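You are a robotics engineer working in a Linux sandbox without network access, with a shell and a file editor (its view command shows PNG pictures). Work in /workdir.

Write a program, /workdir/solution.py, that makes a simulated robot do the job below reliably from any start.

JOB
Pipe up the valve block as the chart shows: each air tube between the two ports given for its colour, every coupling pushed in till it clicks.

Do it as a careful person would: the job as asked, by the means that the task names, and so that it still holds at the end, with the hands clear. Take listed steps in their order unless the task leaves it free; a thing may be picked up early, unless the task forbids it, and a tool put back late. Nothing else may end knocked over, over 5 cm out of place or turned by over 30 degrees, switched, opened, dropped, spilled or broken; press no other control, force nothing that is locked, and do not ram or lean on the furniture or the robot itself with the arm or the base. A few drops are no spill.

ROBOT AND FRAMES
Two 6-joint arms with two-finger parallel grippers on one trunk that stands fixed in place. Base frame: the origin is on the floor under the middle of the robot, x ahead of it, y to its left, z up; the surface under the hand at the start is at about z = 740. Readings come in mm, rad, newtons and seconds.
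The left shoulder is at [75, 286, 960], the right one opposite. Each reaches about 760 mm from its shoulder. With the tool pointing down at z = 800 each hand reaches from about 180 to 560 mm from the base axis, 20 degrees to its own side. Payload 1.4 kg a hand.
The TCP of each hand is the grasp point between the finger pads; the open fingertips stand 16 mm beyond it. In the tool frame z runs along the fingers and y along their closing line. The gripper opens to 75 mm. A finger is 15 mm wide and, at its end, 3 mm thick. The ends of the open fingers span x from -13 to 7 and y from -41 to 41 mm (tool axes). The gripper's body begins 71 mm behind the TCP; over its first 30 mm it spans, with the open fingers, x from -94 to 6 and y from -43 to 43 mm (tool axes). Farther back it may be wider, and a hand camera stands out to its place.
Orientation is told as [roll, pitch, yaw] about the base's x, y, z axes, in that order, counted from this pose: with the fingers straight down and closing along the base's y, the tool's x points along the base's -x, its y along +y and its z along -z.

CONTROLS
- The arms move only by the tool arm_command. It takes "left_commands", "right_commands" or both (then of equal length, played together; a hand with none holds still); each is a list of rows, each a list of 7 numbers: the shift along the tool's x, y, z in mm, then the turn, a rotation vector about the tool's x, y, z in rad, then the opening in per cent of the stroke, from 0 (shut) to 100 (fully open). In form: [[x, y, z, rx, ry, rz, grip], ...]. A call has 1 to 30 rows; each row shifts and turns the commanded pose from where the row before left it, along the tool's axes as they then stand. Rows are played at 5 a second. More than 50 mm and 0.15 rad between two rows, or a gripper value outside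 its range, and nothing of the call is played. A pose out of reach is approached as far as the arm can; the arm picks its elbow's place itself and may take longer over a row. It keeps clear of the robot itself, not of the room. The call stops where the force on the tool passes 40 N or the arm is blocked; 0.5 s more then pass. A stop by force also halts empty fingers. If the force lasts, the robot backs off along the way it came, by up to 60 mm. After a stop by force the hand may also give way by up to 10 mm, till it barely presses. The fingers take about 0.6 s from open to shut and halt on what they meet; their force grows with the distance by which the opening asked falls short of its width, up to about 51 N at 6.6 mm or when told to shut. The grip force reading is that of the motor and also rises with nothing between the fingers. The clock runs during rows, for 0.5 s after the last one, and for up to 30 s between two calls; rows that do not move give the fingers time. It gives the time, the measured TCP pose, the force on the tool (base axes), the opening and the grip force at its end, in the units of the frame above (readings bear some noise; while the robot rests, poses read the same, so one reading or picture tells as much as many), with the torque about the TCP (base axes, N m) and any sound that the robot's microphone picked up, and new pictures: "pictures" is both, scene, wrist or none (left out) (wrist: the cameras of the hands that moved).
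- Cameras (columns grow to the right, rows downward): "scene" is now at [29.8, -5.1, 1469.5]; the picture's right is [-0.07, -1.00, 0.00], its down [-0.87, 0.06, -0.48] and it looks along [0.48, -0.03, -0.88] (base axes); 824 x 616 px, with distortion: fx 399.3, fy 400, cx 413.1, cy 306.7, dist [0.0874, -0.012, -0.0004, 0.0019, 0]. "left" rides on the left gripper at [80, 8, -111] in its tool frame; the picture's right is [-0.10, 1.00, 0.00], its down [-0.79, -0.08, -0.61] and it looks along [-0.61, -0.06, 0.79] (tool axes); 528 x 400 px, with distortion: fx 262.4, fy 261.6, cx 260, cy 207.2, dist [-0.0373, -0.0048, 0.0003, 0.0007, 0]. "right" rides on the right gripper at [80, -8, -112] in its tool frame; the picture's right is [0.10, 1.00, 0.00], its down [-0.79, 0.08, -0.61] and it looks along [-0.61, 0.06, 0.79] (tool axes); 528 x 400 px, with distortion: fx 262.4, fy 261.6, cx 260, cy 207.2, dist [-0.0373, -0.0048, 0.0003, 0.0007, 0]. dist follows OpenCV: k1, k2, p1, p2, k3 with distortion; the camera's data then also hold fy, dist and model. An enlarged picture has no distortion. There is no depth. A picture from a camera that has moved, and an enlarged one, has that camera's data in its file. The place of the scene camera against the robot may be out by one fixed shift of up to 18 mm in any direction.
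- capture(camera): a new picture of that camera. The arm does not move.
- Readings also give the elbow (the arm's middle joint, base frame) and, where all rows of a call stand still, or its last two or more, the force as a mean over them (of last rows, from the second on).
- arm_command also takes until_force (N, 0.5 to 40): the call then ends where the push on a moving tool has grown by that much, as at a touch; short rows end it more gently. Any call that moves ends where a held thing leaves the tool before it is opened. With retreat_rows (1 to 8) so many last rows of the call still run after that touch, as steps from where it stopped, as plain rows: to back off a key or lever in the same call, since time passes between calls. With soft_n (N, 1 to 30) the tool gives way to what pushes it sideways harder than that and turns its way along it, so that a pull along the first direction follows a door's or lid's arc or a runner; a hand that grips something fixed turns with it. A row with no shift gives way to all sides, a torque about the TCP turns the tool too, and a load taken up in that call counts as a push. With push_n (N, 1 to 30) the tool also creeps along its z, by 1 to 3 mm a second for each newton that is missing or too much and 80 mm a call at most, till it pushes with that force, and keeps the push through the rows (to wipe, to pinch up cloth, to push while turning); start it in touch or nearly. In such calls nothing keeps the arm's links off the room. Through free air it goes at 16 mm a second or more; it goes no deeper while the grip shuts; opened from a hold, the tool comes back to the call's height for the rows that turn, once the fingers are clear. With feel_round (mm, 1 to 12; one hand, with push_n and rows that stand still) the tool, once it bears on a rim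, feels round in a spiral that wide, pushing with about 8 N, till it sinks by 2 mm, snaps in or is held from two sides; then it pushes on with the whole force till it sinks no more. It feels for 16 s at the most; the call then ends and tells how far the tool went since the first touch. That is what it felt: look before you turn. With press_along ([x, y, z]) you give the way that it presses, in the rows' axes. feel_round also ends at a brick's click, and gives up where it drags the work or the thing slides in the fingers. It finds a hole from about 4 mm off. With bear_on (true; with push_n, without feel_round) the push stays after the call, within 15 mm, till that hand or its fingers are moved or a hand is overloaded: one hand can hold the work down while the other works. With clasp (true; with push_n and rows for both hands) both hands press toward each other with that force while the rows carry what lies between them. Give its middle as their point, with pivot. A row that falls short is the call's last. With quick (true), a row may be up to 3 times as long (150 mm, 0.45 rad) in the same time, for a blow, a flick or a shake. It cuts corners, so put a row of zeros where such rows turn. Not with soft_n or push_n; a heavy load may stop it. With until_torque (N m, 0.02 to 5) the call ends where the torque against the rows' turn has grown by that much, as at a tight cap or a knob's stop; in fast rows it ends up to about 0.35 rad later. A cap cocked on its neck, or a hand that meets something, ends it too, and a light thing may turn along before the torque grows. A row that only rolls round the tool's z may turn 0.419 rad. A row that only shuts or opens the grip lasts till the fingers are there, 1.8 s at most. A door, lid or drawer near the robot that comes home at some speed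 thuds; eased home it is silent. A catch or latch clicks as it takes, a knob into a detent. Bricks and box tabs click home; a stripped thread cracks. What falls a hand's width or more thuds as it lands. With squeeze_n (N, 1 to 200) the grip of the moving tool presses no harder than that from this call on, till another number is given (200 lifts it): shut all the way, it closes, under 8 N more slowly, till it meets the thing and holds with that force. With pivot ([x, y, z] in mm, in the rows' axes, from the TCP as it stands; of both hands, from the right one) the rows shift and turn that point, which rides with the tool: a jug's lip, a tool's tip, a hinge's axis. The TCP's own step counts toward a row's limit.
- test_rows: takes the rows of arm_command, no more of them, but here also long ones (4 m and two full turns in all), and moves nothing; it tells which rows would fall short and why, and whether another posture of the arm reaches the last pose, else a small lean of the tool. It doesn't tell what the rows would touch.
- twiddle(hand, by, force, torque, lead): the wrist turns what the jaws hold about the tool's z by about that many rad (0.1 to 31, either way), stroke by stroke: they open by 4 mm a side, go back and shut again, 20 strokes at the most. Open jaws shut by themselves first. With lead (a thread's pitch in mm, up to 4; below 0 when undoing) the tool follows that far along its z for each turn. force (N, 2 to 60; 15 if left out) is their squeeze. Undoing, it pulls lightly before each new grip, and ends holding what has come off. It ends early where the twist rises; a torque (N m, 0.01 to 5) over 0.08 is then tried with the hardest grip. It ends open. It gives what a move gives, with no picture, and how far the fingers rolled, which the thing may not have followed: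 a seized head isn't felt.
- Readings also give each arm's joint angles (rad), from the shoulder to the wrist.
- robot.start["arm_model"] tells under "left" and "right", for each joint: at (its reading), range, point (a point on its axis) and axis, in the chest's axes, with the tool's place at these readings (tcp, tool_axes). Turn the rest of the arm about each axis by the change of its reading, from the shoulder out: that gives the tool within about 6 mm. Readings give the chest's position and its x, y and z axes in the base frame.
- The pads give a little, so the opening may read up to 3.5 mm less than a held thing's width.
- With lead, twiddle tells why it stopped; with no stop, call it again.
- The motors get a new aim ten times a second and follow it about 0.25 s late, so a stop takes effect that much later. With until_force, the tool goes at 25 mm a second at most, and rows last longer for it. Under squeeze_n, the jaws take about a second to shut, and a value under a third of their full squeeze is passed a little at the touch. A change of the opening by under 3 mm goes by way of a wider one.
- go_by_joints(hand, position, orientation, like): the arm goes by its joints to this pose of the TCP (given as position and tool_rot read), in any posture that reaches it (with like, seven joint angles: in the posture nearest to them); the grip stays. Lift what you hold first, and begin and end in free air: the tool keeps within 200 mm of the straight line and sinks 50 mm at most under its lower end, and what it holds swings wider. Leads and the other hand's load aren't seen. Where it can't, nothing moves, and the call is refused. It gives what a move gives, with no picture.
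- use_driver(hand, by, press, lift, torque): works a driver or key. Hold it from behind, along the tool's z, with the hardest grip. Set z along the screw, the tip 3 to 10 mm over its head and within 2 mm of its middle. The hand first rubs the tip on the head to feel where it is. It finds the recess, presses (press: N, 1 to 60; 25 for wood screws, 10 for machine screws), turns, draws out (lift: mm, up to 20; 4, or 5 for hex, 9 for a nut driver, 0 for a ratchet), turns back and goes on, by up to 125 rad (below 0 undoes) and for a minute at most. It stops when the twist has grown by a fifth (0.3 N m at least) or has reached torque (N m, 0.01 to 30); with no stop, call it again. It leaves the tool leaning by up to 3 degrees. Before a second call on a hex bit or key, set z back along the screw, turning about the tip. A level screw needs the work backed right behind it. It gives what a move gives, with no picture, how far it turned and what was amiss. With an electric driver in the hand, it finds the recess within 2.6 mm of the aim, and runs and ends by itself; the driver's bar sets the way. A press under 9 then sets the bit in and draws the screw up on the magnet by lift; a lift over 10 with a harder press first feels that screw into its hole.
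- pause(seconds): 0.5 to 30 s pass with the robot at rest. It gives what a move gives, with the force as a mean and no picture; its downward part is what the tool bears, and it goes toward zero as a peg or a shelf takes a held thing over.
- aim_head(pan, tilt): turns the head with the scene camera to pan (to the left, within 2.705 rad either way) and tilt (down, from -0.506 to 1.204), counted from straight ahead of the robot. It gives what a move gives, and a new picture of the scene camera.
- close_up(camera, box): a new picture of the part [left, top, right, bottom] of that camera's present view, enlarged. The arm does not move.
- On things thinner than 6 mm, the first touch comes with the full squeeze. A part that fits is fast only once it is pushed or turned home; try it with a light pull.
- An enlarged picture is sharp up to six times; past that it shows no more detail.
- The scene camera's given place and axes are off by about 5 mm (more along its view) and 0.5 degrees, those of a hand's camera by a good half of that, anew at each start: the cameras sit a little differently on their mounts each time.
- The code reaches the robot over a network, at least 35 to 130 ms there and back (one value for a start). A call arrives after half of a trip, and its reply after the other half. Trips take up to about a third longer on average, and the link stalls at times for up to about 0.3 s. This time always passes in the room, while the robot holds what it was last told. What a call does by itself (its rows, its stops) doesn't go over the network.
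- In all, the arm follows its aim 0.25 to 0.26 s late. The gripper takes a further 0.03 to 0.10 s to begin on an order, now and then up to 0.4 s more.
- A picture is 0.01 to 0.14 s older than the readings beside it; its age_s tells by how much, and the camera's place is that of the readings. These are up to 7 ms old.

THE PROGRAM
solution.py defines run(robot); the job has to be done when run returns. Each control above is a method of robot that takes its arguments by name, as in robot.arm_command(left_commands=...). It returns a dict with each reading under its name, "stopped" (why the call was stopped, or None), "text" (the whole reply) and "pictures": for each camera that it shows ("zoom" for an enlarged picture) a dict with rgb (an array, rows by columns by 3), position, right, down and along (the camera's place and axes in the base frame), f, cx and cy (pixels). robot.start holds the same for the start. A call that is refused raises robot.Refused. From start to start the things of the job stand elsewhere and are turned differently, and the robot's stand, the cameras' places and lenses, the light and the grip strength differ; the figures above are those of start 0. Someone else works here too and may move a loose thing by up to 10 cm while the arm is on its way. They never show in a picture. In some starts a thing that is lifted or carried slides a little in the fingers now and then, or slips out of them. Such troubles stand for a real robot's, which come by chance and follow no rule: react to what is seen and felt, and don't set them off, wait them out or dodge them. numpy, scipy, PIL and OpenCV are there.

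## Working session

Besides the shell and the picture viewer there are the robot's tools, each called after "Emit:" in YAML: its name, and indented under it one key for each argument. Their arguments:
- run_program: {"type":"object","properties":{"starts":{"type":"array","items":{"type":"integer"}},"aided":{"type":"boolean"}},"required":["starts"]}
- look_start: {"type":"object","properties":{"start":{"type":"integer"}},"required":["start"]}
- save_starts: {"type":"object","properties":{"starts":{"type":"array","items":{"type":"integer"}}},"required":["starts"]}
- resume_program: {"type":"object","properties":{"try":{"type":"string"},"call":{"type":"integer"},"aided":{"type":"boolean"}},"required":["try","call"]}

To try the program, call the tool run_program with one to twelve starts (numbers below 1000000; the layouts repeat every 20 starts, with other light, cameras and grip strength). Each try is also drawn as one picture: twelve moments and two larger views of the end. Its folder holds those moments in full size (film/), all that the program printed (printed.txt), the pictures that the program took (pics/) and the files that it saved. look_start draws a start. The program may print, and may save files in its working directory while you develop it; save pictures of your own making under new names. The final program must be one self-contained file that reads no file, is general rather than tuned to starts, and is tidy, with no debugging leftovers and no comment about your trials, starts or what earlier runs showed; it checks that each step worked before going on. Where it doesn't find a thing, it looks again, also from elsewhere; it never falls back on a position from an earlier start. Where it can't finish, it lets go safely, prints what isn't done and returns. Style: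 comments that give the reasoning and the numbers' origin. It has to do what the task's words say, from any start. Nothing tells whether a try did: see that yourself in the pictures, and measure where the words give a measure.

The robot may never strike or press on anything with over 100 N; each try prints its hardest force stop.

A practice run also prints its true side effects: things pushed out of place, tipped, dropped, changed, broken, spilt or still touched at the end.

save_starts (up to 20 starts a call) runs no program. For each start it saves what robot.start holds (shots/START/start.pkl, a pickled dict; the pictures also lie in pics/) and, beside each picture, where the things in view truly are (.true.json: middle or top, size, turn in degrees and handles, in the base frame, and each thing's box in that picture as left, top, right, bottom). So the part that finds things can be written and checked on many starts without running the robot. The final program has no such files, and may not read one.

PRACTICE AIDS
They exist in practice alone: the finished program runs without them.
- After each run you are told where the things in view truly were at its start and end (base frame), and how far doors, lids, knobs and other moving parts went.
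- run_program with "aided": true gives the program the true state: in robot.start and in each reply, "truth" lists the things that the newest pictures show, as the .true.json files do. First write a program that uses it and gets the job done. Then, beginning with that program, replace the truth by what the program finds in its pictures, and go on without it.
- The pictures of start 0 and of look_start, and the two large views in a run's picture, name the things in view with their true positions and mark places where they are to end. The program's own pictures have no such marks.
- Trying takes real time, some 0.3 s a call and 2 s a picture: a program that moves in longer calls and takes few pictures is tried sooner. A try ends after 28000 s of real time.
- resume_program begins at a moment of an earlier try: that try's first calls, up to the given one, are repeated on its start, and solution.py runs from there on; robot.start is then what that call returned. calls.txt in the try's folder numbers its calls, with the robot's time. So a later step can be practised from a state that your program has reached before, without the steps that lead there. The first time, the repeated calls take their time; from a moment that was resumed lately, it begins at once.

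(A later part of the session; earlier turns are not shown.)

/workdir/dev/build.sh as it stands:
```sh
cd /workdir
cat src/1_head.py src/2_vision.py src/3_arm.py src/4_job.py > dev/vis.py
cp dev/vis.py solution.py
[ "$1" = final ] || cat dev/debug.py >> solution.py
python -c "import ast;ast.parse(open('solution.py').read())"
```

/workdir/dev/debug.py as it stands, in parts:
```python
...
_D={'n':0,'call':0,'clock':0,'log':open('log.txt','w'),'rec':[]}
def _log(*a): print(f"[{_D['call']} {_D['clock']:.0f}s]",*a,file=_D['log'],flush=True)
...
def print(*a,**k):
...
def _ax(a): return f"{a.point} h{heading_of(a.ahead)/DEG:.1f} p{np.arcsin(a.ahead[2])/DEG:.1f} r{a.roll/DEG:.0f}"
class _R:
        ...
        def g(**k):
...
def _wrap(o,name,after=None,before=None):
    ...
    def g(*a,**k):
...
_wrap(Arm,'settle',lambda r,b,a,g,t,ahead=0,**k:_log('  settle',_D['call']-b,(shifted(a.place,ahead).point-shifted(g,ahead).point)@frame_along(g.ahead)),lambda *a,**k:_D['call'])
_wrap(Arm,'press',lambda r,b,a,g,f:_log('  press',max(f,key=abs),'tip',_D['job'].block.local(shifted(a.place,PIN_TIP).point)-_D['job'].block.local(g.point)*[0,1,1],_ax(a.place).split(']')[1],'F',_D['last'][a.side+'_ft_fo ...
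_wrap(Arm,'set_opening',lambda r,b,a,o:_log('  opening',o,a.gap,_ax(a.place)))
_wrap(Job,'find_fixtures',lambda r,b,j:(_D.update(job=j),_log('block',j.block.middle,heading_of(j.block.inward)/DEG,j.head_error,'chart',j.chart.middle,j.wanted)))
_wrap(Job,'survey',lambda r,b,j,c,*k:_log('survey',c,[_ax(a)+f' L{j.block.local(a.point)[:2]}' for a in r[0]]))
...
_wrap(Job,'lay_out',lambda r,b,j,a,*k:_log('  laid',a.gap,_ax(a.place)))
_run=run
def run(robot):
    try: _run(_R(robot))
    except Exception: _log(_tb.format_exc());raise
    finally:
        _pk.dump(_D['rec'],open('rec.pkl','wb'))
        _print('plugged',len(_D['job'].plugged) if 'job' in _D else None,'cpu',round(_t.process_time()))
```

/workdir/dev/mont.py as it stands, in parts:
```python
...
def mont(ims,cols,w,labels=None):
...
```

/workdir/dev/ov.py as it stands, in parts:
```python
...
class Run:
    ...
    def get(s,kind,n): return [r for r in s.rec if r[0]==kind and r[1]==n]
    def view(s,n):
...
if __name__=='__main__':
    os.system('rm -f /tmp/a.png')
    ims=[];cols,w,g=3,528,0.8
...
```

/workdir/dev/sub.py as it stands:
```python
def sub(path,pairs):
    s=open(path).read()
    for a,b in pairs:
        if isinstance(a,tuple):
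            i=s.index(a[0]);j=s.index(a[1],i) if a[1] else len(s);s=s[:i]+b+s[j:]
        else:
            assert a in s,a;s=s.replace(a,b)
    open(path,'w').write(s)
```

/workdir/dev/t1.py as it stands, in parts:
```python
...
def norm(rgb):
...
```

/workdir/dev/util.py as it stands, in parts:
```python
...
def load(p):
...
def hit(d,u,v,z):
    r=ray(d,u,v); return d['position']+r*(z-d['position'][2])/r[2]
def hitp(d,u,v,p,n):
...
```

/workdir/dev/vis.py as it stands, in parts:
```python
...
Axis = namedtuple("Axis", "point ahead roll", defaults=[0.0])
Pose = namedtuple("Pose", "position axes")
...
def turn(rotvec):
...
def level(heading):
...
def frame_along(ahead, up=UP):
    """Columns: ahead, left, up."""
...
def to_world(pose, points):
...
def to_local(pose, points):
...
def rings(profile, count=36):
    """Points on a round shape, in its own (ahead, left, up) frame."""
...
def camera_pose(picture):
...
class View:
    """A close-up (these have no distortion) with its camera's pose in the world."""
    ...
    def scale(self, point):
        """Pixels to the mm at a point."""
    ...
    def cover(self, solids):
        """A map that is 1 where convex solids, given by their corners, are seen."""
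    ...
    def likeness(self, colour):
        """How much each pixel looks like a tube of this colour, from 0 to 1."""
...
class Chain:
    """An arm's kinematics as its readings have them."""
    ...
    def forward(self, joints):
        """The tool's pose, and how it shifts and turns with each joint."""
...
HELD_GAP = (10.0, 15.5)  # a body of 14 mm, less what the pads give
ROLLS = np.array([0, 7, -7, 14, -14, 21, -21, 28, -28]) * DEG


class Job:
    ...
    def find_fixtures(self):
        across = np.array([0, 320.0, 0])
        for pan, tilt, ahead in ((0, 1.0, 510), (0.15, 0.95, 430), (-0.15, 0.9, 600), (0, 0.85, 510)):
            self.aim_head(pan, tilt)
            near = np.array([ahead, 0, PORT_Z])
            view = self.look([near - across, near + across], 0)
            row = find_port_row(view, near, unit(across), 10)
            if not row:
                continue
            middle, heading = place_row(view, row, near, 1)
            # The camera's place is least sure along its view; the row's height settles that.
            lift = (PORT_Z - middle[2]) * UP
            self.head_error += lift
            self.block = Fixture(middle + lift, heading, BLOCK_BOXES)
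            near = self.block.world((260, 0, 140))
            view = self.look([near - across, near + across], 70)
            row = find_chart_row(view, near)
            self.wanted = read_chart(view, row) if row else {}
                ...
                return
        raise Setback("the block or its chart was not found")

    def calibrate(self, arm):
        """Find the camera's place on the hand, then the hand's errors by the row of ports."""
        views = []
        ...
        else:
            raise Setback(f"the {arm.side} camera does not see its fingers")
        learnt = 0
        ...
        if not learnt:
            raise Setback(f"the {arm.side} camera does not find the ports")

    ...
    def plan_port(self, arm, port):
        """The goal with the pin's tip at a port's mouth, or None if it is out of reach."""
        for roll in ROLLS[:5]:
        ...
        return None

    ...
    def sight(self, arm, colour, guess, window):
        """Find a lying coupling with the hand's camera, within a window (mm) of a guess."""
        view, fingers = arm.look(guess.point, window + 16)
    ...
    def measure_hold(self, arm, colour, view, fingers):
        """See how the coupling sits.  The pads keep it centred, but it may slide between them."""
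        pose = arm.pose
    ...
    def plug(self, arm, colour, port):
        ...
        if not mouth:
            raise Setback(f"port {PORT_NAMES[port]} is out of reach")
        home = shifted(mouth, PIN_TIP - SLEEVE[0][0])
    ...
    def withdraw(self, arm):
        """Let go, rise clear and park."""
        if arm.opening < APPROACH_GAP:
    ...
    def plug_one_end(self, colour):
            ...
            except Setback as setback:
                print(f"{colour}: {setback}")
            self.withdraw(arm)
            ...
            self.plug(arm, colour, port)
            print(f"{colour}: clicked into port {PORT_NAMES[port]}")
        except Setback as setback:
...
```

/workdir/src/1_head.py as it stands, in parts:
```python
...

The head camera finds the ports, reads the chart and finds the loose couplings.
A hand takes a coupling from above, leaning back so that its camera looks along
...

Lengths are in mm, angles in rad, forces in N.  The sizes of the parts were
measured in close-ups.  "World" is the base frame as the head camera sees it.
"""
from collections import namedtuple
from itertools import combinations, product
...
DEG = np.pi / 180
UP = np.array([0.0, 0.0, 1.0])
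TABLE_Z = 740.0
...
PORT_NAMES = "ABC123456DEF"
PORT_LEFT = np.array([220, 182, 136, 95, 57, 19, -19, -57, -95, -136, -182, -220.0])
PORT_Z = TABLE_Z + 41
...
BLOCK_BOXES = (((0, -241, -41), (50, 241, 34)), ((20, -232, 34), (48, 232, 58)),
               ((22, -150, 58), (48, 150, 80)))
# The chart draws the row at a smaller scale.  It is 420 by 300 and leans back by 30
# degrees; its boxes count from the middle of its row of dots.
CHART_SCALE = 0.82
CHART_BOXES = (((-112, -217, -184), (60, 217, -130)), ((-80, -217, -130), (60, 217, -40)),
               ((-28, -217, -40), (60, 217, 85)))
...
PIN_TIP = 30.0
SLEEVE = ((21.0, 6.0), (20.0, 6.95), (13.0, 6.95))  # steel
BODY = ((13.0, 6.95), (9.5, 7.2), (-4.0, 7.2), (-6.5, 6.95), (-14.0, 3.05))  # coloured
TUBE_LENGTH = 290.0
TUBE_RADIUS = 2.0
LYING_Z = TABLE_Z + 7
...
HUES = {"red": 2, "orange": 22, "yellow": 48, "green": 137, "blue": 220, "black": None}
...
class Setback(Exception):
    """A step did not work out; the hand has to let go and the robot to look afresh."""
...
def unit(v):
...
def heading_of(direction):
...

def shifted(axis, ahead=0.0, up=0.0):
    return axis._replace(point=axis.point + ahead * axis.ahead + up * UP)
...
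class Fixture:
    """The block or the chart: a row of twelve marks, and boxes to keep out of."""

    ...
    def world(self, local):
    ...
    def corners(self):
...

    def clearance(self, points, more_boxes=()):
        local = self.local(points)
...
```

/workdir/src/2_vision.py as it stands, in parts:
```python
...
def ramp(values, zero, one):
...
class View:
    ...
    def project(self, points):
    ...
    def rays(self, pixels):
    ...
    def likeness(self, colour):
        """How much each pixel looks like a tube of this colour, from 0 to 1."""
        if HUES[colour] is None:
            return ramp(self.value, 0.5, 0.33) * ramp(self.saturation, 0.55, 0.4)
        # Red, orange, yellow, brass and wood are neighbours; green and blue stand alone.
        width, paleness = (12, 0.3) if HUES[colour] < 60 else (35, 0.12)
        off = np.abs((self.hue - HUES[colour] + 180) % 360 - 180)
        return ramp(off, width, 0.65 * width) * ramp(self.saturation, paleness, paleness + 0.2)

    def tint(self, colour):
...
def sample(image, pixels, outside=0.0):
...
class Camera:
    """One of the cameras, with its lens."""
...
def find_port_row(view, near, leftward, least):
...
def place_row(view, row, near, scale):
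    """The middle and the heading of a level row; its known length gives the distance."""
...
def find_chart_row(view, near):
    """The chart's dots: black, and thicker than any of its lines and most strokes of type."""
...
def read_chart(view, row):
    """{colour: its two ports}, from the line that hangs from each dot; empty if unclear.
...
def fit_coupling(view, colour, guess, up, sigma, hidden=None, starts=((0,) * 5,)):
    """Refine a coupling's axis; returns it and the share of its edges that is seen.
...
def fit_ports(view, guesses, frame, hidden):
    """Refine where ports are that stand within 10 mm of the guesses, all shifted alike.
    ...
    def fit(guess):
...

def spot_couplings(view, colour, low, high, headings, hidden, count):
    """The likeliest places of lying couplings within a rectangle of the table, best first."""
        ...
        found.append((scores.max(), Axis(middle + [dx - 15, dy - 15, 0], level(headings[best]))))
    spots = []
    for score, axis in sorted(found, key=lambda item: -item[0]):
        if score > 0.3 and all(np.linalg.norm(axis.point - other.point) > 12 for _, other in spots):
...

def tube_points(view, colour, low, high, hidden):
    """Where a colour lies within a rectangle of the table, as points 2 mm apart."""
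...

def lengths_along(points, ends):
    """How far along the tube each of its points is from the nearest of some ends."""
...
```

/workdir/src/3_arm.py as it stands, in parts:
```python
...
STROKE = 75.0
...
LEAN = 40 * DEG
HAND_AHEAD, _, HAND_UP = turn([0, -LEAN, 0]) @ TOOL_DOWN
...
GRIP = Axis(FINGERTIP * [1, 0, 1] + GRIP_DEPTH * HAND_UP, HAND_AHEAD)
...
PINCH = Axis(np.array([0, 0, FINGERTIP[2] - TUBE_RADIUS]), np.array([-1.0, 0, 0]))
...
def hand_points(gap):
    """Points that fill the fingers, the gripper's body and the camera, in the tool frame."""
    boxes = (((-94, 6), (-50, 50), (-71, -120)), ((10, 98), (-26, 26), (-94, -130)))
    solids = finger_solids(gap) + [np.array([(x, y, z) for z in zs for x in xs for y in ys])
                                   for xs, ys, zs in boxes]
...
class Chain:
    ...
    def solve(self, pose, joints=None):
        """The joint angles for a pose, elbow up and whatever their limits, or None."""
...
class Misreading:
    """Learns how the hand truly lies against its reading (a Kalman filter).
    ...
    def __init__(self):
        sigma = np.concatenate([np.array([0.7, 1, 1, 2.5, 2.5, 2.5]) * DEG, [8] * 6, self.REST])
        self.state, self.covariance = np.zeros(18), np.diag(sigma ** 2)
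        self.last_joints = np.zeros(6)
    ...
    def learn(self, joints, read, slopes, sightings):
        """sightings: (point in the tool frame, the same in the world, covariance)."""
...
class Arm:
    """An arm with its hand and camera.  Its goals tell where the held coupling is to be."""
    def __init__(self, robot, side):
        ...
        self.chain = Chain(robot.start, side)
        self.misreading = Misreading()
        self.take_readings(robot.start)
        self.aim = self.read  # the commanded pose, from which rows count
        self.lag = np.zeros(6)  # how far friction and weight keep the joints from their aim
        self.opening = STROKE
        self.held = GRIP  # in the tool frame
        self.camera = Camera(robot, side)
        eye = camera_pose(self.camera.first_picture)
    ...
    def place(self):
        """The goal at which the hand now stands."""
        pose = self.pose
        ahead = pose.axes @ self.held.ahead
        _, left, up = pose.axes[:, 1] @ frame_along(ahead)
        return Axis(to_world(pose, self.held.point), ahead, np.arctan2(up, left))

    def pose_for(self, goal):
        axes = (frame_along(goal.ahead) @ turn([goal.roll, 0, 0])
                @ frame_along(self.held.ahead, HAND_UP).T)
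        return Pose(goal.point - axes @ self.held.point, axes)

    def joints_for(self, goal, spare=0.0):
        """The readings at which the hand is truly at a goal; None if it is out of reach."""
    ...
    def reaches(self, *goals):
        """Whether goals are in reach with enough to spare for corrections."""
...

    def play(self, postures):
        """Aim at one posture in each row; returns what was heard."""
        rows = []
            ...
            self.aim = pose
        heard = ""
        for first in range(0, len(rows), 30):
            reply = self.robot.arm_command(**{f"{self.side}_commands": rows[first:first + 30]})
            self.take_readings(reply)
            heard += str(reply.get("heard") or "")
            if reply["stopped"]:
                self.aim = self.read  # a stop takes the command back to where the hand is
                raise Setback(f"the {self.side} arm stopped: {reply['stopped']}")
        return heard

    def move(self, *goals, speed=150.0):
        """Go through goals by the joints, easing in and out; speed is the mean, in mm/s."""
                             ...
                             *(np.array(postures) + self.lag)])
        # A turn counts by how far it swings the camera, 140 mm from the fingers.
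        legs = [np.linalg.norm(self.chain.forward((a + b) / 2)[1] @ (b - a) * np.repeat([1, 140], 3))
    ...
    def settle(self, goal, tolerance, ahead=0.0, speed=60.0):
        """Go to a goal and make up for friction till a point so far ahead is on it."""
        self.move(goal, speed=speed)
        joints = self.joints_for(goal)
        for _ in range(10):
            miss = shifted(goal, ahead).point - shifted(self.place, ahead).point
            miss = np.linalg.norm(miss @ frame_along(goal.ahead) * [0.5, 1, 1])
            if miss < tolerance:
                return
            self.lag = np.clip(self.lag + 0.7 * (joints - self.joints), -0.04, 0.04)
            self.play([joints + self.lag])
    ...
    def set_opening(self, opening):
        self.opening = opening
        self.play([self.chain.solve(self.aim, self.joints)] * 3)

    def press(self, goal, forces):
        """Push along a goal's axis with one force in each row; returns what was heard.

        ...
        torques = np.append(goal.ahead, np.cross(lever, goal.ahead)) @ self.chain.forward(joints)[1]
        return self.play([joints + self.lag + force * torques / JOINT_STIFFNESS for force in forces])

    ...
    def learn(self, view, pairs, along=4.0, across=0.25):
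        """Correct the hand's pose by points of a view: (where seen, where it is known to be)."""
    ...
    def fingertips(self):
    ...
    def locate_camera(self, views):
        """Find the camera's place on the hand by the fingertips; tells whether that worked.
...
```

View /workdir/runs/020_start10/film.png

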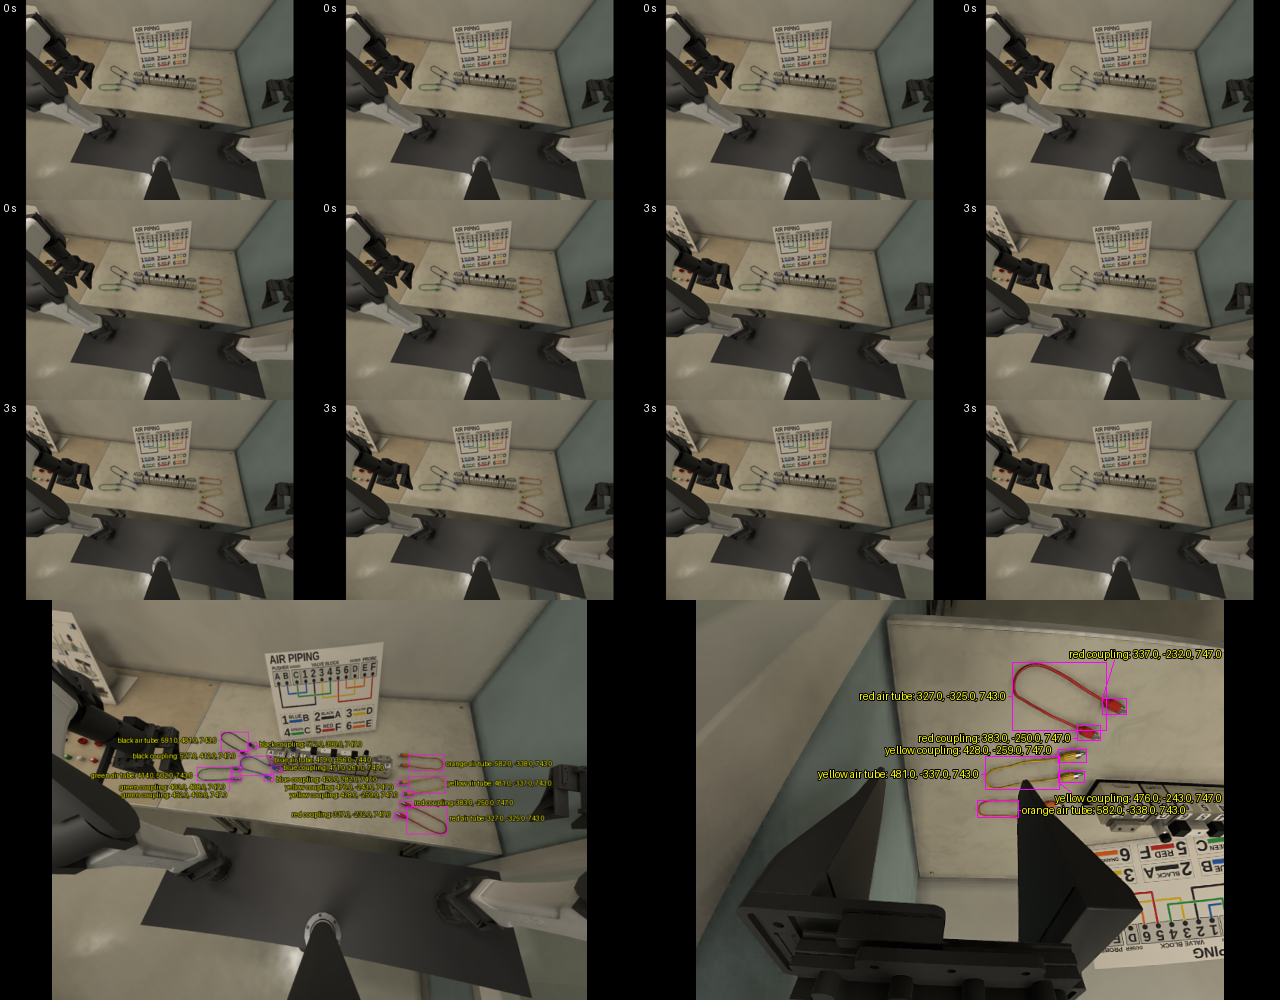

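```bash
cd /workdir && python - <<'E'
import sys;sys.path.insert(0,'dev')
from util import *
ims=[]
for i in (10,15,1):
    d=load(f'shots/{i}/pics/000_scene');K=np.array([[d['f'],0,d['cx']],[0,d['fy'],d['cy']],[0,0,1]]);R=np.array([d['right'],d['down'],d['along']]).T
    x,y=np.meshgrid(np.arange(1300,-200,-3.),np.arange(1100,-1000,-3.),indexing='ij');P=np.stack([x,y,0*x+740],-1).reshape(-1,3)
    Q=(P-d['position'])@R;uv=cv2.projectPoints(Q,np.zeros(3),np.zeros(3),K,d['dist'])[0].reshape(*x.shape,2).astype('float32')
    im=cv2.remap(d['rgb'][:,:,::-1].copy(),uv[...,0],uv[...,1],1);im=(255*(im/255.)**.7).astype('uint8')
    for yy in range(-900,1001,100): c=int((1100-yy)/3);cv2.line(im,(c,0),(c,12),(0,255,255));cv2.putText(im,str(yy//100),(c-6,25),0,.4,(0,255,255))
    for xx in range(0,1201,100): c=int((1300-xx)/3);cv2.line(im,(0,c),(12,c),(0,255,255));cv2.putText(im,str(xx//100),(14,c+4),0,.4,(0,255,255))
    ims.append(im)
ims.append((255*(cv2.imread('shots/10/pics/000_right.png')/255.)**.6).astype('uint8'))
cv2.imwrite('/tmp/a.png',mont(ims,2,700))
E
```

```text
(no output)
```

View /tmp/a.png

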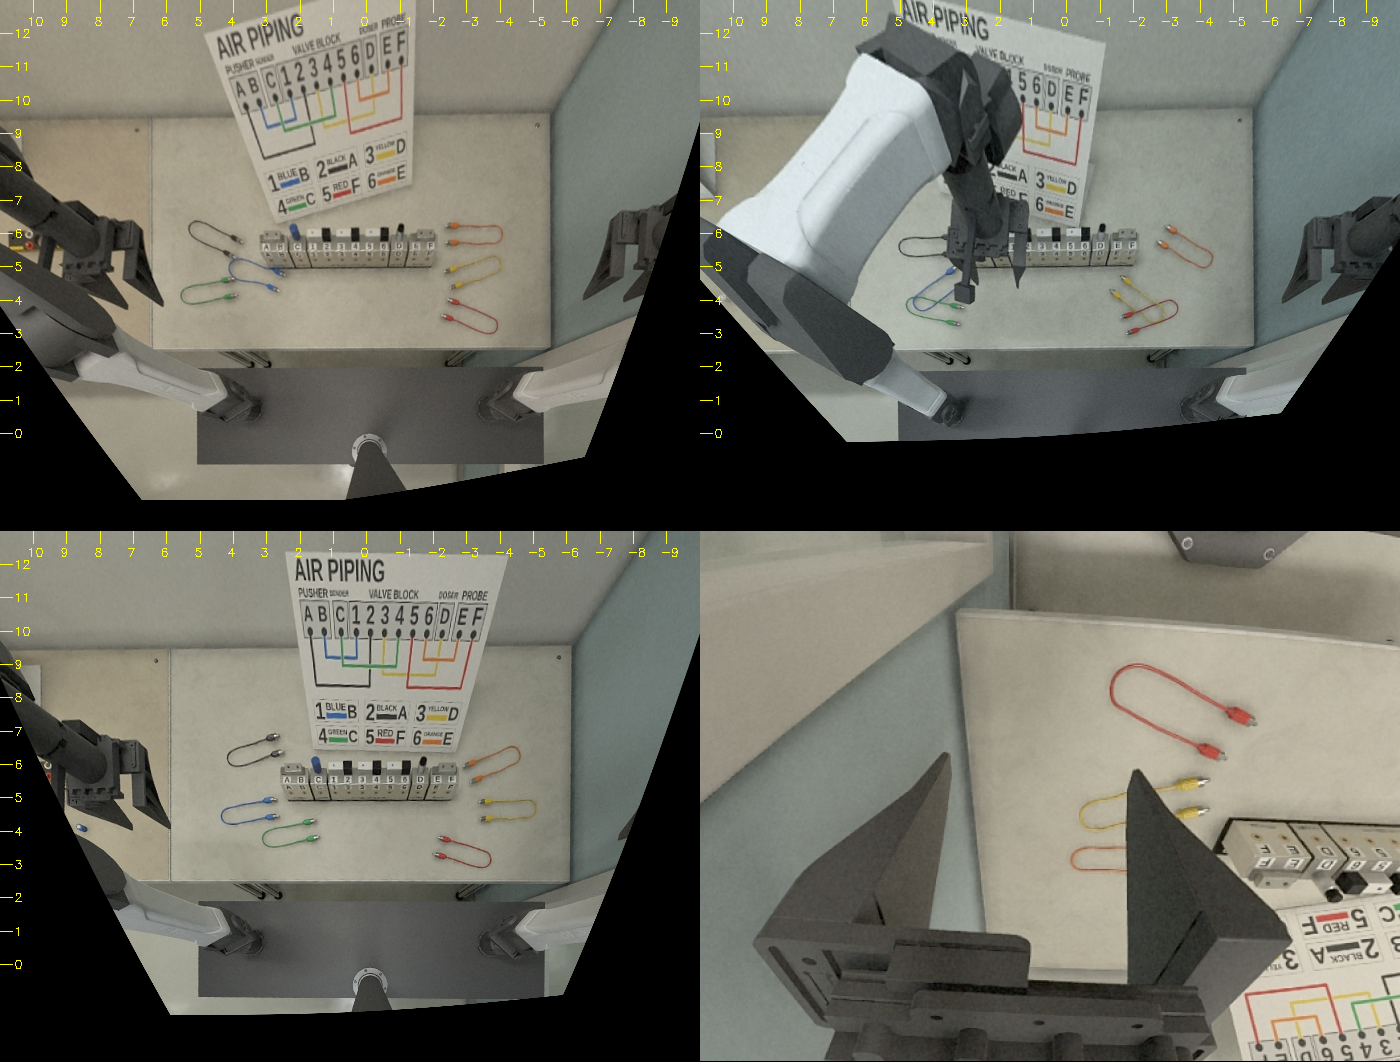

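```bash
cd /workdir && cat > dev/errfit.py <<'E'
from util import *
import vis as S
from scipy.optimize import least_squares
def data(run,side):
    s,rec=pickle.load(open(run+'/rec.pkl','rb'));ch=S.Chain(s,side);out=[]
    for sd,hold,q,read,p,T in rec:
        if sd!=side: continue
        T=T[side] if isinstance(T,dict) and side in T else T
        T=T['things'] if isinstance(T,dict) else T
        T=[t for t in T if 'coupling' in t['name'] and t.get('box') is not None]
        for t in T:
            if isinstance(t['box'],dict): t['box']=t['box'][side]
        T=[t for t in T if t['box'][0]>2 and t['box'][1]>2 and t['box'][2]<525 and t['box'][3]<397]
        if not T: continue
        out.append((hold,q,S.Pose(*read),p,np.array([t['centre'] for t in T]),np.array([[(t['box'][0]+t['box'][2])/2,(t['box'][1]+t['box'][3])/2] for t in T])))
    return ch,out
def proj(p,eye,P):
    K=np.array([[p['f'],0,p['cx']],[0,p['fy'],p['cy']],[0,0,1]])
    return cv2.projectPoints(S.to_local(eye,P),np.zeros(3),np.zeros(3),K,np.array(p['dist']))[0][:,0]
if __name__=='__main__':
  for run in sorted(glob.glob('runs/020*/rec.pkl')):
    for side in ('left','right'):
        ch,D=data(run[:-8],side)
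        def res(x):
            r=[]
            for hold,q,read,p,P,uv in D:
                e=S.camera_pose(p);m=S.Pose(S.to_local(read,e.position),read.axes.T@e.axes)
                t=ch.forward(q+x[:6]*S.DEG)[0]
                r.append((proj(p,S.Pose(S.to_world(t,m.position+x[6:9])+x[12:15],t.axes@S.turn(x[9:12]*S.DEG)@m.axes),P)-uv).ravel())
            return np.concatenate(r)
        for sg in ([5]*6+[3]*3+[.3]*3+[.01]*3,[5]*6+[15]*3+[2]*3+[15]*3):
            f=least_squares(lambda x:np.r_[res(x),x/sg],np.zeros(15),loss='soft_l1');r=res(f.x)
            print(run[5:-8],side[0],len(D),'med %.2f p90 %.2f'%(np.median(abs(r)),np.percentile(abs(r),90)),f.x.round(1))
E
python - <<'E'
import pickle
s,rec=pickle.load(open('/workdir/runs/020_start0/rec.pkl','rb'));print(str(rec[0][-1])[:600])
E
python dev/errfit.py
```

```text
[{'name': 'blue air tube', 'centre': [371.0, 210.0, 743.0], 'corners': [[359.0, 137.0, 747.0], [412.0, 253.0, 742.0], [381.0, 266.0, 742.0], [316.0, 161.0, 747.0]], 'top_z': 747.0}, {'name': 'blue coupling', 'centre': [306.0, 143.0, 747.0], 'size': [14.0, 14.0, 44.0], 'yaw': 151.0, 'tilt': 90, 'foot_top_z': [740.0, 754.0]}, {'name': 'blue coupling', 'centre': [349.0, 118.0, 747.0], 'size': [14.0, 14.0, 44.0], 'yaw': 151.0, 'tilt': 90, 'foot_top_z': [740.0, 754.0]}, {'name': 'black air tube', 'centre': [530.0, 374.0, 743.0], 'corners': [[527.0, 300.0, 747.0], [575.0, 315.0, 747.0], [531.0, 430.Traceback (most recent call last):
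  File "/workdir/dev/errfit.py", line 32, in <module>
    f=least_squares(lambda x:np.r_[res(x),x/sg],np.zeros(15),loss='soft_l1');r=res(f.x)
    return func(*args, **kwargs)
    vector_fun = VectorFunction(
        fun_wrapped,
    ...<6 lines>...
        workers=workers
    )
    self._update_fun()
    ~~~~~~~~~~~~~~~~^^
    self.f = self.fun_wrapped(xp_copy(self.x))
             ~~~~~~~~~~~~~~~~^^^^^^^^^^^^^^^^^
    return np.atleast_1d(self.fun(x))
                         ~~~~~~~~^^^
    return self.f(x, *self.args, **self.kwargs)
           ~~~~~~^^^^^^^^^^^^^^^^^^^^^^^^^^^^^^
  File "/workdir/dev/errfit.py", line 32, in <lambda>
    f=least_squares(lambda x:np.r_[res(x),x/sg],np.zeros(15),loss='soft_l1');r=res(f.x)
                                   ~~~^^^
  File "/workdir/dev/errfit.py", line 30, in res
    return np.concatenate(r)
           ~~~~~~~~~~~~~~^^^
ValueError: need at least one array to concatenate
```

```bash
cd /workdir; ls runs/020_start0/pics | head -12; ls runs/020_start0/pics | wc -l
```

```text
000_left.json
000_left.png
000_right.json
000_right.png
000_scene.json
000_scene.png
006_left.json
006_left.png
010_left.json
010_left.png
013_left.json
013_left.png
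78
```

```bash
cd /workdir && python - <<'E'
import sys;sys.path.insert(0,'dev')
from sub import sub
sub('dev/errfit.py',[(("def data","def proj"),'''def data(run,side):
    s,rec=pickle.load(open(run+'/rec.pkl','rb'));ch=S.Chain(s,side);out=[]
    T=list({tuple(t['centre']):t for r in rec for t in r[-1] if 'coupling' in t['name']}.values())
    for (sd,hold,q,read,p,_),f in zip([r for r in rec if r[0]==side],sorted(glob.glob(run+f'/pics/*_{side}.png'))[1:]):
        d=load(f);assert np.abs(d['position']-p['position']).max()<1
        v=S.View(d,*S.camera_pose(d));PP=[];UV=[]
        for c in ('red','orange','yellow','green','blue'):
            P=np.array([np.array(t['centre'])-7*S.level((t['yaw']+90)*S.DEG) for t in T if c in t['name']])
            if len(P)!=2: continue
            sc=v.scale(P.mean(0));pr=proj(p,S.camera_pose(p),P)
            if sc<0.6 or (S.to_local(S.camera_pose(p),P)[:,2]<50).any(): continue
            k=int(7*sc)|1;m=cv2.morphologyEx((v.likeness(c)>.4).astype('uint8'),cv2.MORPH_CLOSE,np.ones((3,3)));m=cv2.morphologyEx(m,cv2.MORPH_OPEN,cv2.getStructuringElement(2,(k,k)))
            _,_,st,ce=cv2.connectedComponentsWithStats(m);ok=(st[:,4]>150*sc*sc)&(st[:,4]<900*sc*sc)&(np.linalg.norm(ce-pr.mean(0),axis=1)<90)&(ce.min(1)>12)&(ce[:,0]<515)&(ce[:,1]<388);ce=ce[ok]
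            if len(ce)!=2: continue
            if (ce[0]-ce[1])@(pr[0]-pr[1])<0: ce=ce[::-1]
            if np.linalg.norm((ce[0]-ce[1])-(pr[0]-pr[1]))>12: continue
            PP+=list(P);UV+=list(ce)
        if PP: out.append((hold,q,S.Pose(*read),p,np.array(PP),np.array(UV)))
    return ch,out
''')])
E
python dev/errfit.py 2>&1 | tail -20
```

```text
020_start0 l 5 med 0.87 p90 4.14 [-2.   4.1 -3.3  3.  -0.7  0.1 -1.2 -0.7  0.7  0.1 -1.2  0.   0.  -0.   0. ]
020_start0 l 5 med 0.57 p90 1.63 [ 0.1  3.1 -1.1  2.4  1.3  2.1 10.1  2.   8.   1.  -3.  -0.4 12.1 -1.4  5.2]
020_start0 r 10 med 0.74 p90 2.42 [-0.9  3.4 -2.1  1.  -2.  -3.2  2.6  3.3 -1.1  0.2 -1.2 -0.1  0.   0.   0. ]
020_start0 r 10 med 0.53 p90 1.65 [-0.8  2.4  0.4 -0.9 -2.1 -2.4  5.   3.2 -1.6  0.2 -1.3 -0.5  5.1 -0.9  6.9]
020_start1 l 9 med 1.17 p90 2.88 [-1.5  2.6 -0.7 -0.5 -2.6 -1.2 -1.7  0.5 -6.1  0.1 -0.9 -0.   0.   0.   0. ]
020_start1 l 9 med 0.54 p90 2.33 [-1.1  1.7  0.8 -0.9 -2.9 -0.5  7.5  3.7  3.   0.8 -2.1 -0.1  8.6  4.4  6.6]
020_start1 r 11 med 1.12 p90 3.21 [-1.   0.8  0.  -1.7 -2.3  6.  -3.3 -1.6 -0.2 -0.1 -0.2  0.  -0.  -0.  -0. ]
020_start1 r 11 med 0.44 p90 1.34 [-0.6  1.3 -1.5 -1.  -2.9  5.8 -3.2  1.9 -2.9  0.2 -0.1  0.5 -5.9 -6.8 -4.1]
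020_start2 l 9 med 0.76 p90 2.25 [-0.6  2.5 -2.1  0.9  0.4  2.8  1.3 -6.8 -2.7 -0.1 -0.5  0.1  0.  -0.   0. ]
020_start2 l 9 med 0.31 p90 1.27 [ 0.2  1.2 -0.9  1.3  1.1  3.   9.   0.6 -4.1  0.9 -1.4 -0.5  8.8 -2.6 -3.4]
020_start2 r 16 med 0.89 p90 3.75 [ -0.2   0.7  -0.6   0.9  -0.9  -4.4   0.9   1.9 -10.1   0.3   0.   -0.1   0.    0.   -0. ]
020_start2 r 16 med 0.64 p90 2.84 [ 0.1  0.6  0.1  1.1 -0.7 -3.6  2.2  3.9 -9.3  0.8 -0.2 -0.6  9.5  0.7  0.3]
020_start3 l 8 med 0.46 p90 5.09 [-0.7  1.7 -0.9  0.5 -0.6  1.1 -1.5 -1.6  0.6 -0.2 -0.2  0.   0.  -0.   0. ]
020_start3 l 8 med 0.45 p90 1.99 [-0.5  1.2  4.6 -4.8 -0.4  1.7  0.3 -7.8  0.5 -0.9 -0.3 -0.1  5.2 -0.4 21. ]
020_start3 r 10 med 1.41 p90 7.17 [-1.1  5.4 -2.5  2.2  0.2  3.8 -2.3  3.8 -7.  -0.7 -0.8 -0.   0.   0.  -0. ]
020_start3 r 10 med 0.54 p90 1.63 [ 0.3  2.3  0.4  2.3  0.   4.7  6.6  2.4 -2.1 -0.5 -0.9  0.3 18.5 -6.3  6.5]
```

```bash
cd /workdir && python - <<'E'
import sys;sys.path.insert(0,'dev')
from ov import *
from collections import defaultdict
for name in ('014_start1','014_start2','015_start0','016_start10'):
    try: R=Run(name)
    except Exception as e: print(name,e);continue
    D=defaultdict(list);seen=set()
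    for r in R.rec:
        if r[0]=='coupling' and r[6]>0.6 and (r[1],r[2]) not in seen:
            seen.add((r[1],r[2]));key=(r[2],'hand' if R.get('hand',r[1]) else 'head')
            if len(D[key])>=3: continue
            try: v=R.view(r[1])
            except Exception: continue
            a=S.Axis(*r[5]);m=v.cover([a.point+S.rings(((10,5),(-5,5)))@S.frame_along(a.ahead).T])>0
            if v.fingers is not None: m&=v.fingers==0
            if m.any(): D[key].append([np.median(x[m]) for x in (v.hue,v.saturation,v.value)]+list(np.percentile((v.saturation*v.value)[m],[10,50,90])))
    for k in sorted(D):
        if D[k] and k[0] in('black','blue','green'): print(name,k,np.median(D[k],axis=0))
E
```

```text
014_start1 [Errno 2] No such file or directory: '/workdir/runs/014_start1/rec.pkl'
014_start2 [Errno 2] No such file or directory: '/workdir/runs/014_start2/rec.pkl'
015_start0 ('black', 'hand') [211.08   0.06   0.16   0.     0.01   0.03]
015_start0 ('black', 'head') [224.77   0.11   0.23   0.01   0.02   0.04]
015_start0 ('blue', 'hand') [220.11   0.71   0.49   0.27   0.34   0.47]
015_start0 ('blue', 'head') [219.61   0.77   1.01   0.38   0.78   0.83]
015_start0 ('green', 'hand') [132.75   0.64   0.34   0.08   0.22   0.29]
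015_start0 ('green', 'head') [138.55   0.63   0.7    0.36   0.44   0.46]
016_start10 ('black', 'head') [242.1    0.05   0.24   0.01   0.01   0.03]
016_start10 ('blue', 'hand') [220.02   0.79   0.51   0.29   0.4    0.56]
016_start10 ('blue', 'head') [220.88   0.77   0.97   0.56   0.75   0.83]
016_start10 ('green', 'head') [136.58   0.58   0.69   0.27   0.39   0.44]
```

```bash
cd /workdir && cp src/4_job.py dev/job_v2.py && python - <<'E'
import sys;sys.path.insert(0,'dev')
from sub import sub
sub('src/1_head.py',[
(('The head camera finds the ports','Lengths are in mm'),'''The head camera finds the ports, reads the chart and finds the tubes.  A tube that
lies beside the block points the wrong way for the wrists, so it is first lifted by
its bend and laid in front of its ports.  Then a hand takes each coupling, leaning
back so that its camera looks along it, and steers the pin into the port by what
that camera sees of both.  A coupling counts as plugged once it has clicked and
stands a light pull.  Every step is planned from a fresh look, so a step that fails
is simply followed by whatever the tube needs next.

'''),
('from collections import namedtuple','from collections import Counter, namedtuple'),
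('''# The chart draws the row''','''# The block stands in the middle of a bench 1200 wide.  At the bench's right end is a wall
# with a sill, and the robot's own base plate reaches up to its front.
BENCH_X, BENCH_HALF_WIDTH = (250.0, 800.0), 600.0
WALL_BOX = ((-600, -900, -41), (500, -555, 900))
ROBOT_BOX = ((-200, -450, 0), (160, 450, 870))  # from the base's origin
# The chart draws the row'''),
('''def shifted(axis''','''def frame_of(axis):
    return frame_along(axis.ahead) @ turn([axis.roll, 0, 0])


def axis_of(point, frame):
    _, left, up = frame[:, 1] @ frame_along(frame[:, 0])
    return Axis(point, frame[:, 0], np.arctan2(up, left))


def shifted(axis'''),
('''    """The block or the chart: a row of twelve marks, and boxes to keep out of."""''','''    """Something that stands still, with its own frame and the boxes that it fills."""'''),
(('    def clearance(self, points, more',None),'''    def clearance(self, points):
        local = self.local(points)
        return min((np.linalg.norm(local - np.clip(local, *box), axis=1).min()
                    for box in self.boxes), default=np.inf)


'''),
])
sub('src/2_vision.py',[
('''        if HUES[colour] is None:
            return ramp(self.value, 0.5, 0.33) * ramp(self.saturation, 0.55, 0.4)
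''','''        coloured = ramp(self.saturation * self.value, 0.05, 0.12)  # black parts stay under 0.05
        if HUES[colour] is None:
            return ramp(self.value, 0.5, 0.33) * (1 - coloured)
'''),
('''        return ramp(off, width, 0.65 * width) * ramp(self.saturation, paleness, paleness + 0.2)
''','''        return (coloured * ramp(off, width, 0.65 * width)
                * ramp(self.saturation, paleness, paleness + 0.2))
'''),
(('def lengths_along',None),'''def lengths_along(points, end):
    """How far along the tube each of its points is from an end; infinite for strays."""
    tree = cKDTree(np.vstack([end, points]))
    # Steps of 20 mm bridge a coupling lying across, but not the two legs of the tube's bend.
    steps = tree.sparse_distance_matrix(tree, 20, output_type="coo_matrix")
    return dijkstra(steps, indices=0)[1:]


def tube_axis(points, lengths, index):
    """The tube's middle line at one of its points, pointing to where the lengths count from."""
    distances = np.linalg.norm(points - points[index], axis=1)
    stretch = points[distances < 16] - points[distances < 16].mean(axis=0)
    along = np.linalg.svd(stretch)[2][0]
    way = -1 if stretch @ along @ lengths[distances < 16] > 0 else 1
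    return Axis(points[distances < 7].mean(axis=0), level(heading_of(way * along)))


def tube_shift(seen, known, window):
    """The shift, within a window (mm), that lays known points of a tube on those now seen.

    Returns it with the number of seen points that it explains, and their share.
    """
    steps = np.linspace(-window, window, 31)
    shifts = np.array(list(product(steps, steps, [0])))
    misses = cKDTree(known).query(seen - shifts[:, None], distance_upper_bound=6)[0].clip(0, 6)
    # A straight stretch fits anywhere along itself; then the least shift is the likeliest.
    best = (misses.mean(axis=1) + 0.01 * np.linalg.norm(shifts, axis=1)).argmin()
    return shifts[best], (misses[best] < 3).mean()
'''),
('''    Returns it with the number of seen points that it explains, and their share.''','''    Returns it with the share of the seen points that it explains.'''),
])
sub('src/3_arm.py',[
('''    """Points that fill the fingers, the gripper's body and the camera, in the tool frame."""
    boxes = (((-94, 6), (-50, 50), (-71, -120)), ((10, 98), (-26, 26), (-94, -130)))
''','''    """Points that fill the fingers, gripper, camera and wrist, in the tool frame."""
    boxes = (((-94, 6), (-50, 50), (-71, -120)), ((10, 98), (-26, 26), (-94, -130)),
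             ((-80, -8), (-38, 38), (-120, -270)))
'''),
('''        sigma = np.concatenate([np.array([0.7, 1, 1, 2.5, 2.5, 2.5]) * DEG, [8] * 6, self.REST])
''','''        zero_points = np.array([1, 2.5, 2, 2.5, 2, 3.5]) * DEG  # together the 2 to 6 degrees told
        sigma = np.concatenate([zero_points, [8] * 3, [5] * 3, self.REST])
'''),
(('''        pose = self.pose
        ahead = pose.axes @ self.held.ahead''','    def joints_for'),'''        pose = self.pose
        return axis_of(to_world(pose, self.held.point),
                       pose.axes @ frame_along(self.held.ahead, HAND_UP))

    def pose_for(self, goal):
        axes = frame_of(goal) @ frame_along(self.held.ahead, HAND_UP).T
        return Pose(goal.point - axes @ self.held.point, axes)

'''),
('''    def play(self, postures):''','''    def tilted(self, goal, angle):
        """A goal with the wrist swung toward the shoulder, which gains reach and height."""
        hinge = unit(np.cross(goal.point - self.shoulder, UP))
        return axis_of(goal.point, turn(angle * hinge) @ frame_of(goal))

    def within_reach(self, goal):
        """A goal in free air, tilted and if need be drawn toward the shoulder to be reached."""
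        easy = self.shoulder + [330, 0, 0]
        for share, angle in product(np.arange(0, 1.01, 0.1), (0, 14, 28, 42)):
            point = goal.point + share * (easy - goal.point) * [1, 1, 0]
            other = self.tilted(goal._replace(point=point), angle * DEG)
            if self.reaches(other):
                return other
        raise Setback(f"out of the {self.side} arm's reach")

    def play(self, postures):'''),
('''        self.misreading = Misreading()
''','''        self.shoulder = self.chain.points[0]
        self.misreading = Misreading()
'''),
('''        """Aim at one posture in each row; returns what was heard."""''','''        """Aim at one posture in each row."""'''),
('''        heard = ""
        for first''','''        for first'''),
('''            heard += str(reply.get("heard") or "")
''','''            self.clicks += any(word in str(reply.get("heard")) for word in ("snap", "click"))
'''),
('''        return heard

''','''
'''),
('''        self.opening = STROKE
''','''        self.opening = STROKE
        self.clicks = 0  # how many have been heard
'''),
(('    def move(self, *goals','        # A turn counts'),'''    def posture(self, goal):
        joints = self.joints_for(goal)
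        if joints is None:
            raise Setback(f"out of the {self.side} arm's reach")
        return joints

    def aimed_posture(self):
        joints = self.chain.solve(self.aim, self.joints)
        return self.joints if joints is None else joints

    def move(self, *goals, speed=150.0):
        self.sweep([self.posture(goal) + self.lag for goal in goals], speed)

    def sweep(self, postures, speed):
        """Go through postures, easing in and out; speed is the mean, in mm/s."""
        postures = np.array([self.aimed_posture(), *postures])
'''),
('''        joints = self.joints_for(goal)
        for _ in range(10):''','''        joints = self.posture(goal)
        for _ in range(10):'''),
('-0.04, 0.04)','-0.06, 0.06)'),
('''        self.play([self.chain.solve(self.aim, self.joints)] * 3)
''','''        self.play([self.aimed_posture()] * 3)

    def touch_down(self, goal):
        """Sink past a goal till the fingertips rest on the table.

        The force reading is too coarse for this; what tells is that the hand stays behind
        its aim.  The 5 to 10 mm by which it then does so press with under 5 N.
        """
        self.move(shifted(goal, up=15), speed=60)
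        in_free_air = self.read.position[2] - self.aim.position[2]
        for up in range(10, -40, -5):
            self.move(shifted(goal, up=up), speed=25)
            if self.read.position[2] - self.aim.position[2] > in_free_air + 5:
                return
        raise Setback(f"the {self.side} hand does not meet the table")
'''),
('''with one force in each row; returns what was heard.''','''with one force in each row.'''),
('''        joints = self.joints_for(goal)
        if joints is None:
            raise Setback(f"out of the {self.side} arm's reach")
        lever''','''        joints = self.posture(goal)
        lever'''),
('        return self.play([joints + self.lag + force','        self.play([joints + self.lag + force'),
])
E
cat > src/4_job.py <<'E'


# ---------------------------------------------------------------- the bench

# What a look tells of one tube: its loose couplings, its points on the table, and a search
# tree of the other tubes' points.
Tube = namedtuple("Tube", "colour couplings points clutter")


class Bench:
    """What the head camera has found out, and which ports are plugged."""

    def __init__(self, robot):
        self.robot, self.camera = robot, Camera(robot, "scene")
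        self.eye, self.eye_error = None, np.zeros(3)
        self.block = self.chart = None
        self.wanted = {}  # colour: its two ports
        self.plugged = set()

    def aim_head(self, pan, tilt):
        self.robot.aim_head(pan=pan, tilt=tilt)
        self.eye = camera_pose(self.robot.capture(camera="scene")["pictures"]["scene"])

    def look(self, points, margin):
        eye = Pose(self.eye.position + self.eye_error, self.eye.axes)
        return self.camera.look(eye, np.array(points, float), margin)

    def find_fixtures(self):
        """Find the block and read the chart, with the head turned elsewhere if need be."""
        across = np.array([0, 320.0, 0])
        for pan, tilt, x in ((0, 1.0, 510), (0.15, 0.95, 430), (-0.15, 0.9, 600), (0, 0.85, 510)):
            self.aim_head(pan, tilt)
            near = np.array([x, 0, PORT_Z])
            view = self.look([near - across, near + across], 0)
            row = find_port_row(view, near, unit(across), 10)
            if not row:
                continue
            middle, heading = place_row(view, row, near, 1)
            # The camera's place is least sure along its view; the row's height settles that.
            lift = (PORT_Z - middle[2]) * UP
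            self.eye_error += lift
            self.block = Fixture(middle + lift, heading, BLOCK_BOXES)
            near = self.block.world((260, 0, 140))  # the chart stands behind the block
            view = self.look([near - across, near + across], 70)
            row = find_chart_row(view, near)
            self.wanted = read_chart(view, row) if row else {}
            if self.wanted:
                self.chart = Fixture(*place_row(view, row, near, CHART_SCALE), CHART_BOXES)
                return
        raise Setback("the block or its chart was not found")

    def free_ports(self, colour):
        return [port for port in self.wanted[colour] if port not in self.plugged]

    def tether(self, colour):
        """Where a tube leaves its plugged coupling; None while both ends are loose."""
        for port in self.plugged.intersection(self.wanted[colour]):
            return self.block.port(port) - PLUG_LENGTH * self.block.inward
        return None

    def beside_block(self, *boxes):
        return Fixture(self.block.middle, heading_of(self.block.inward), boxes)

    def obstacles(self):
        plugs = self.beside_block(*(((-PLUG_LENGTH, left - 8, -8), (0, left + 8, 8))
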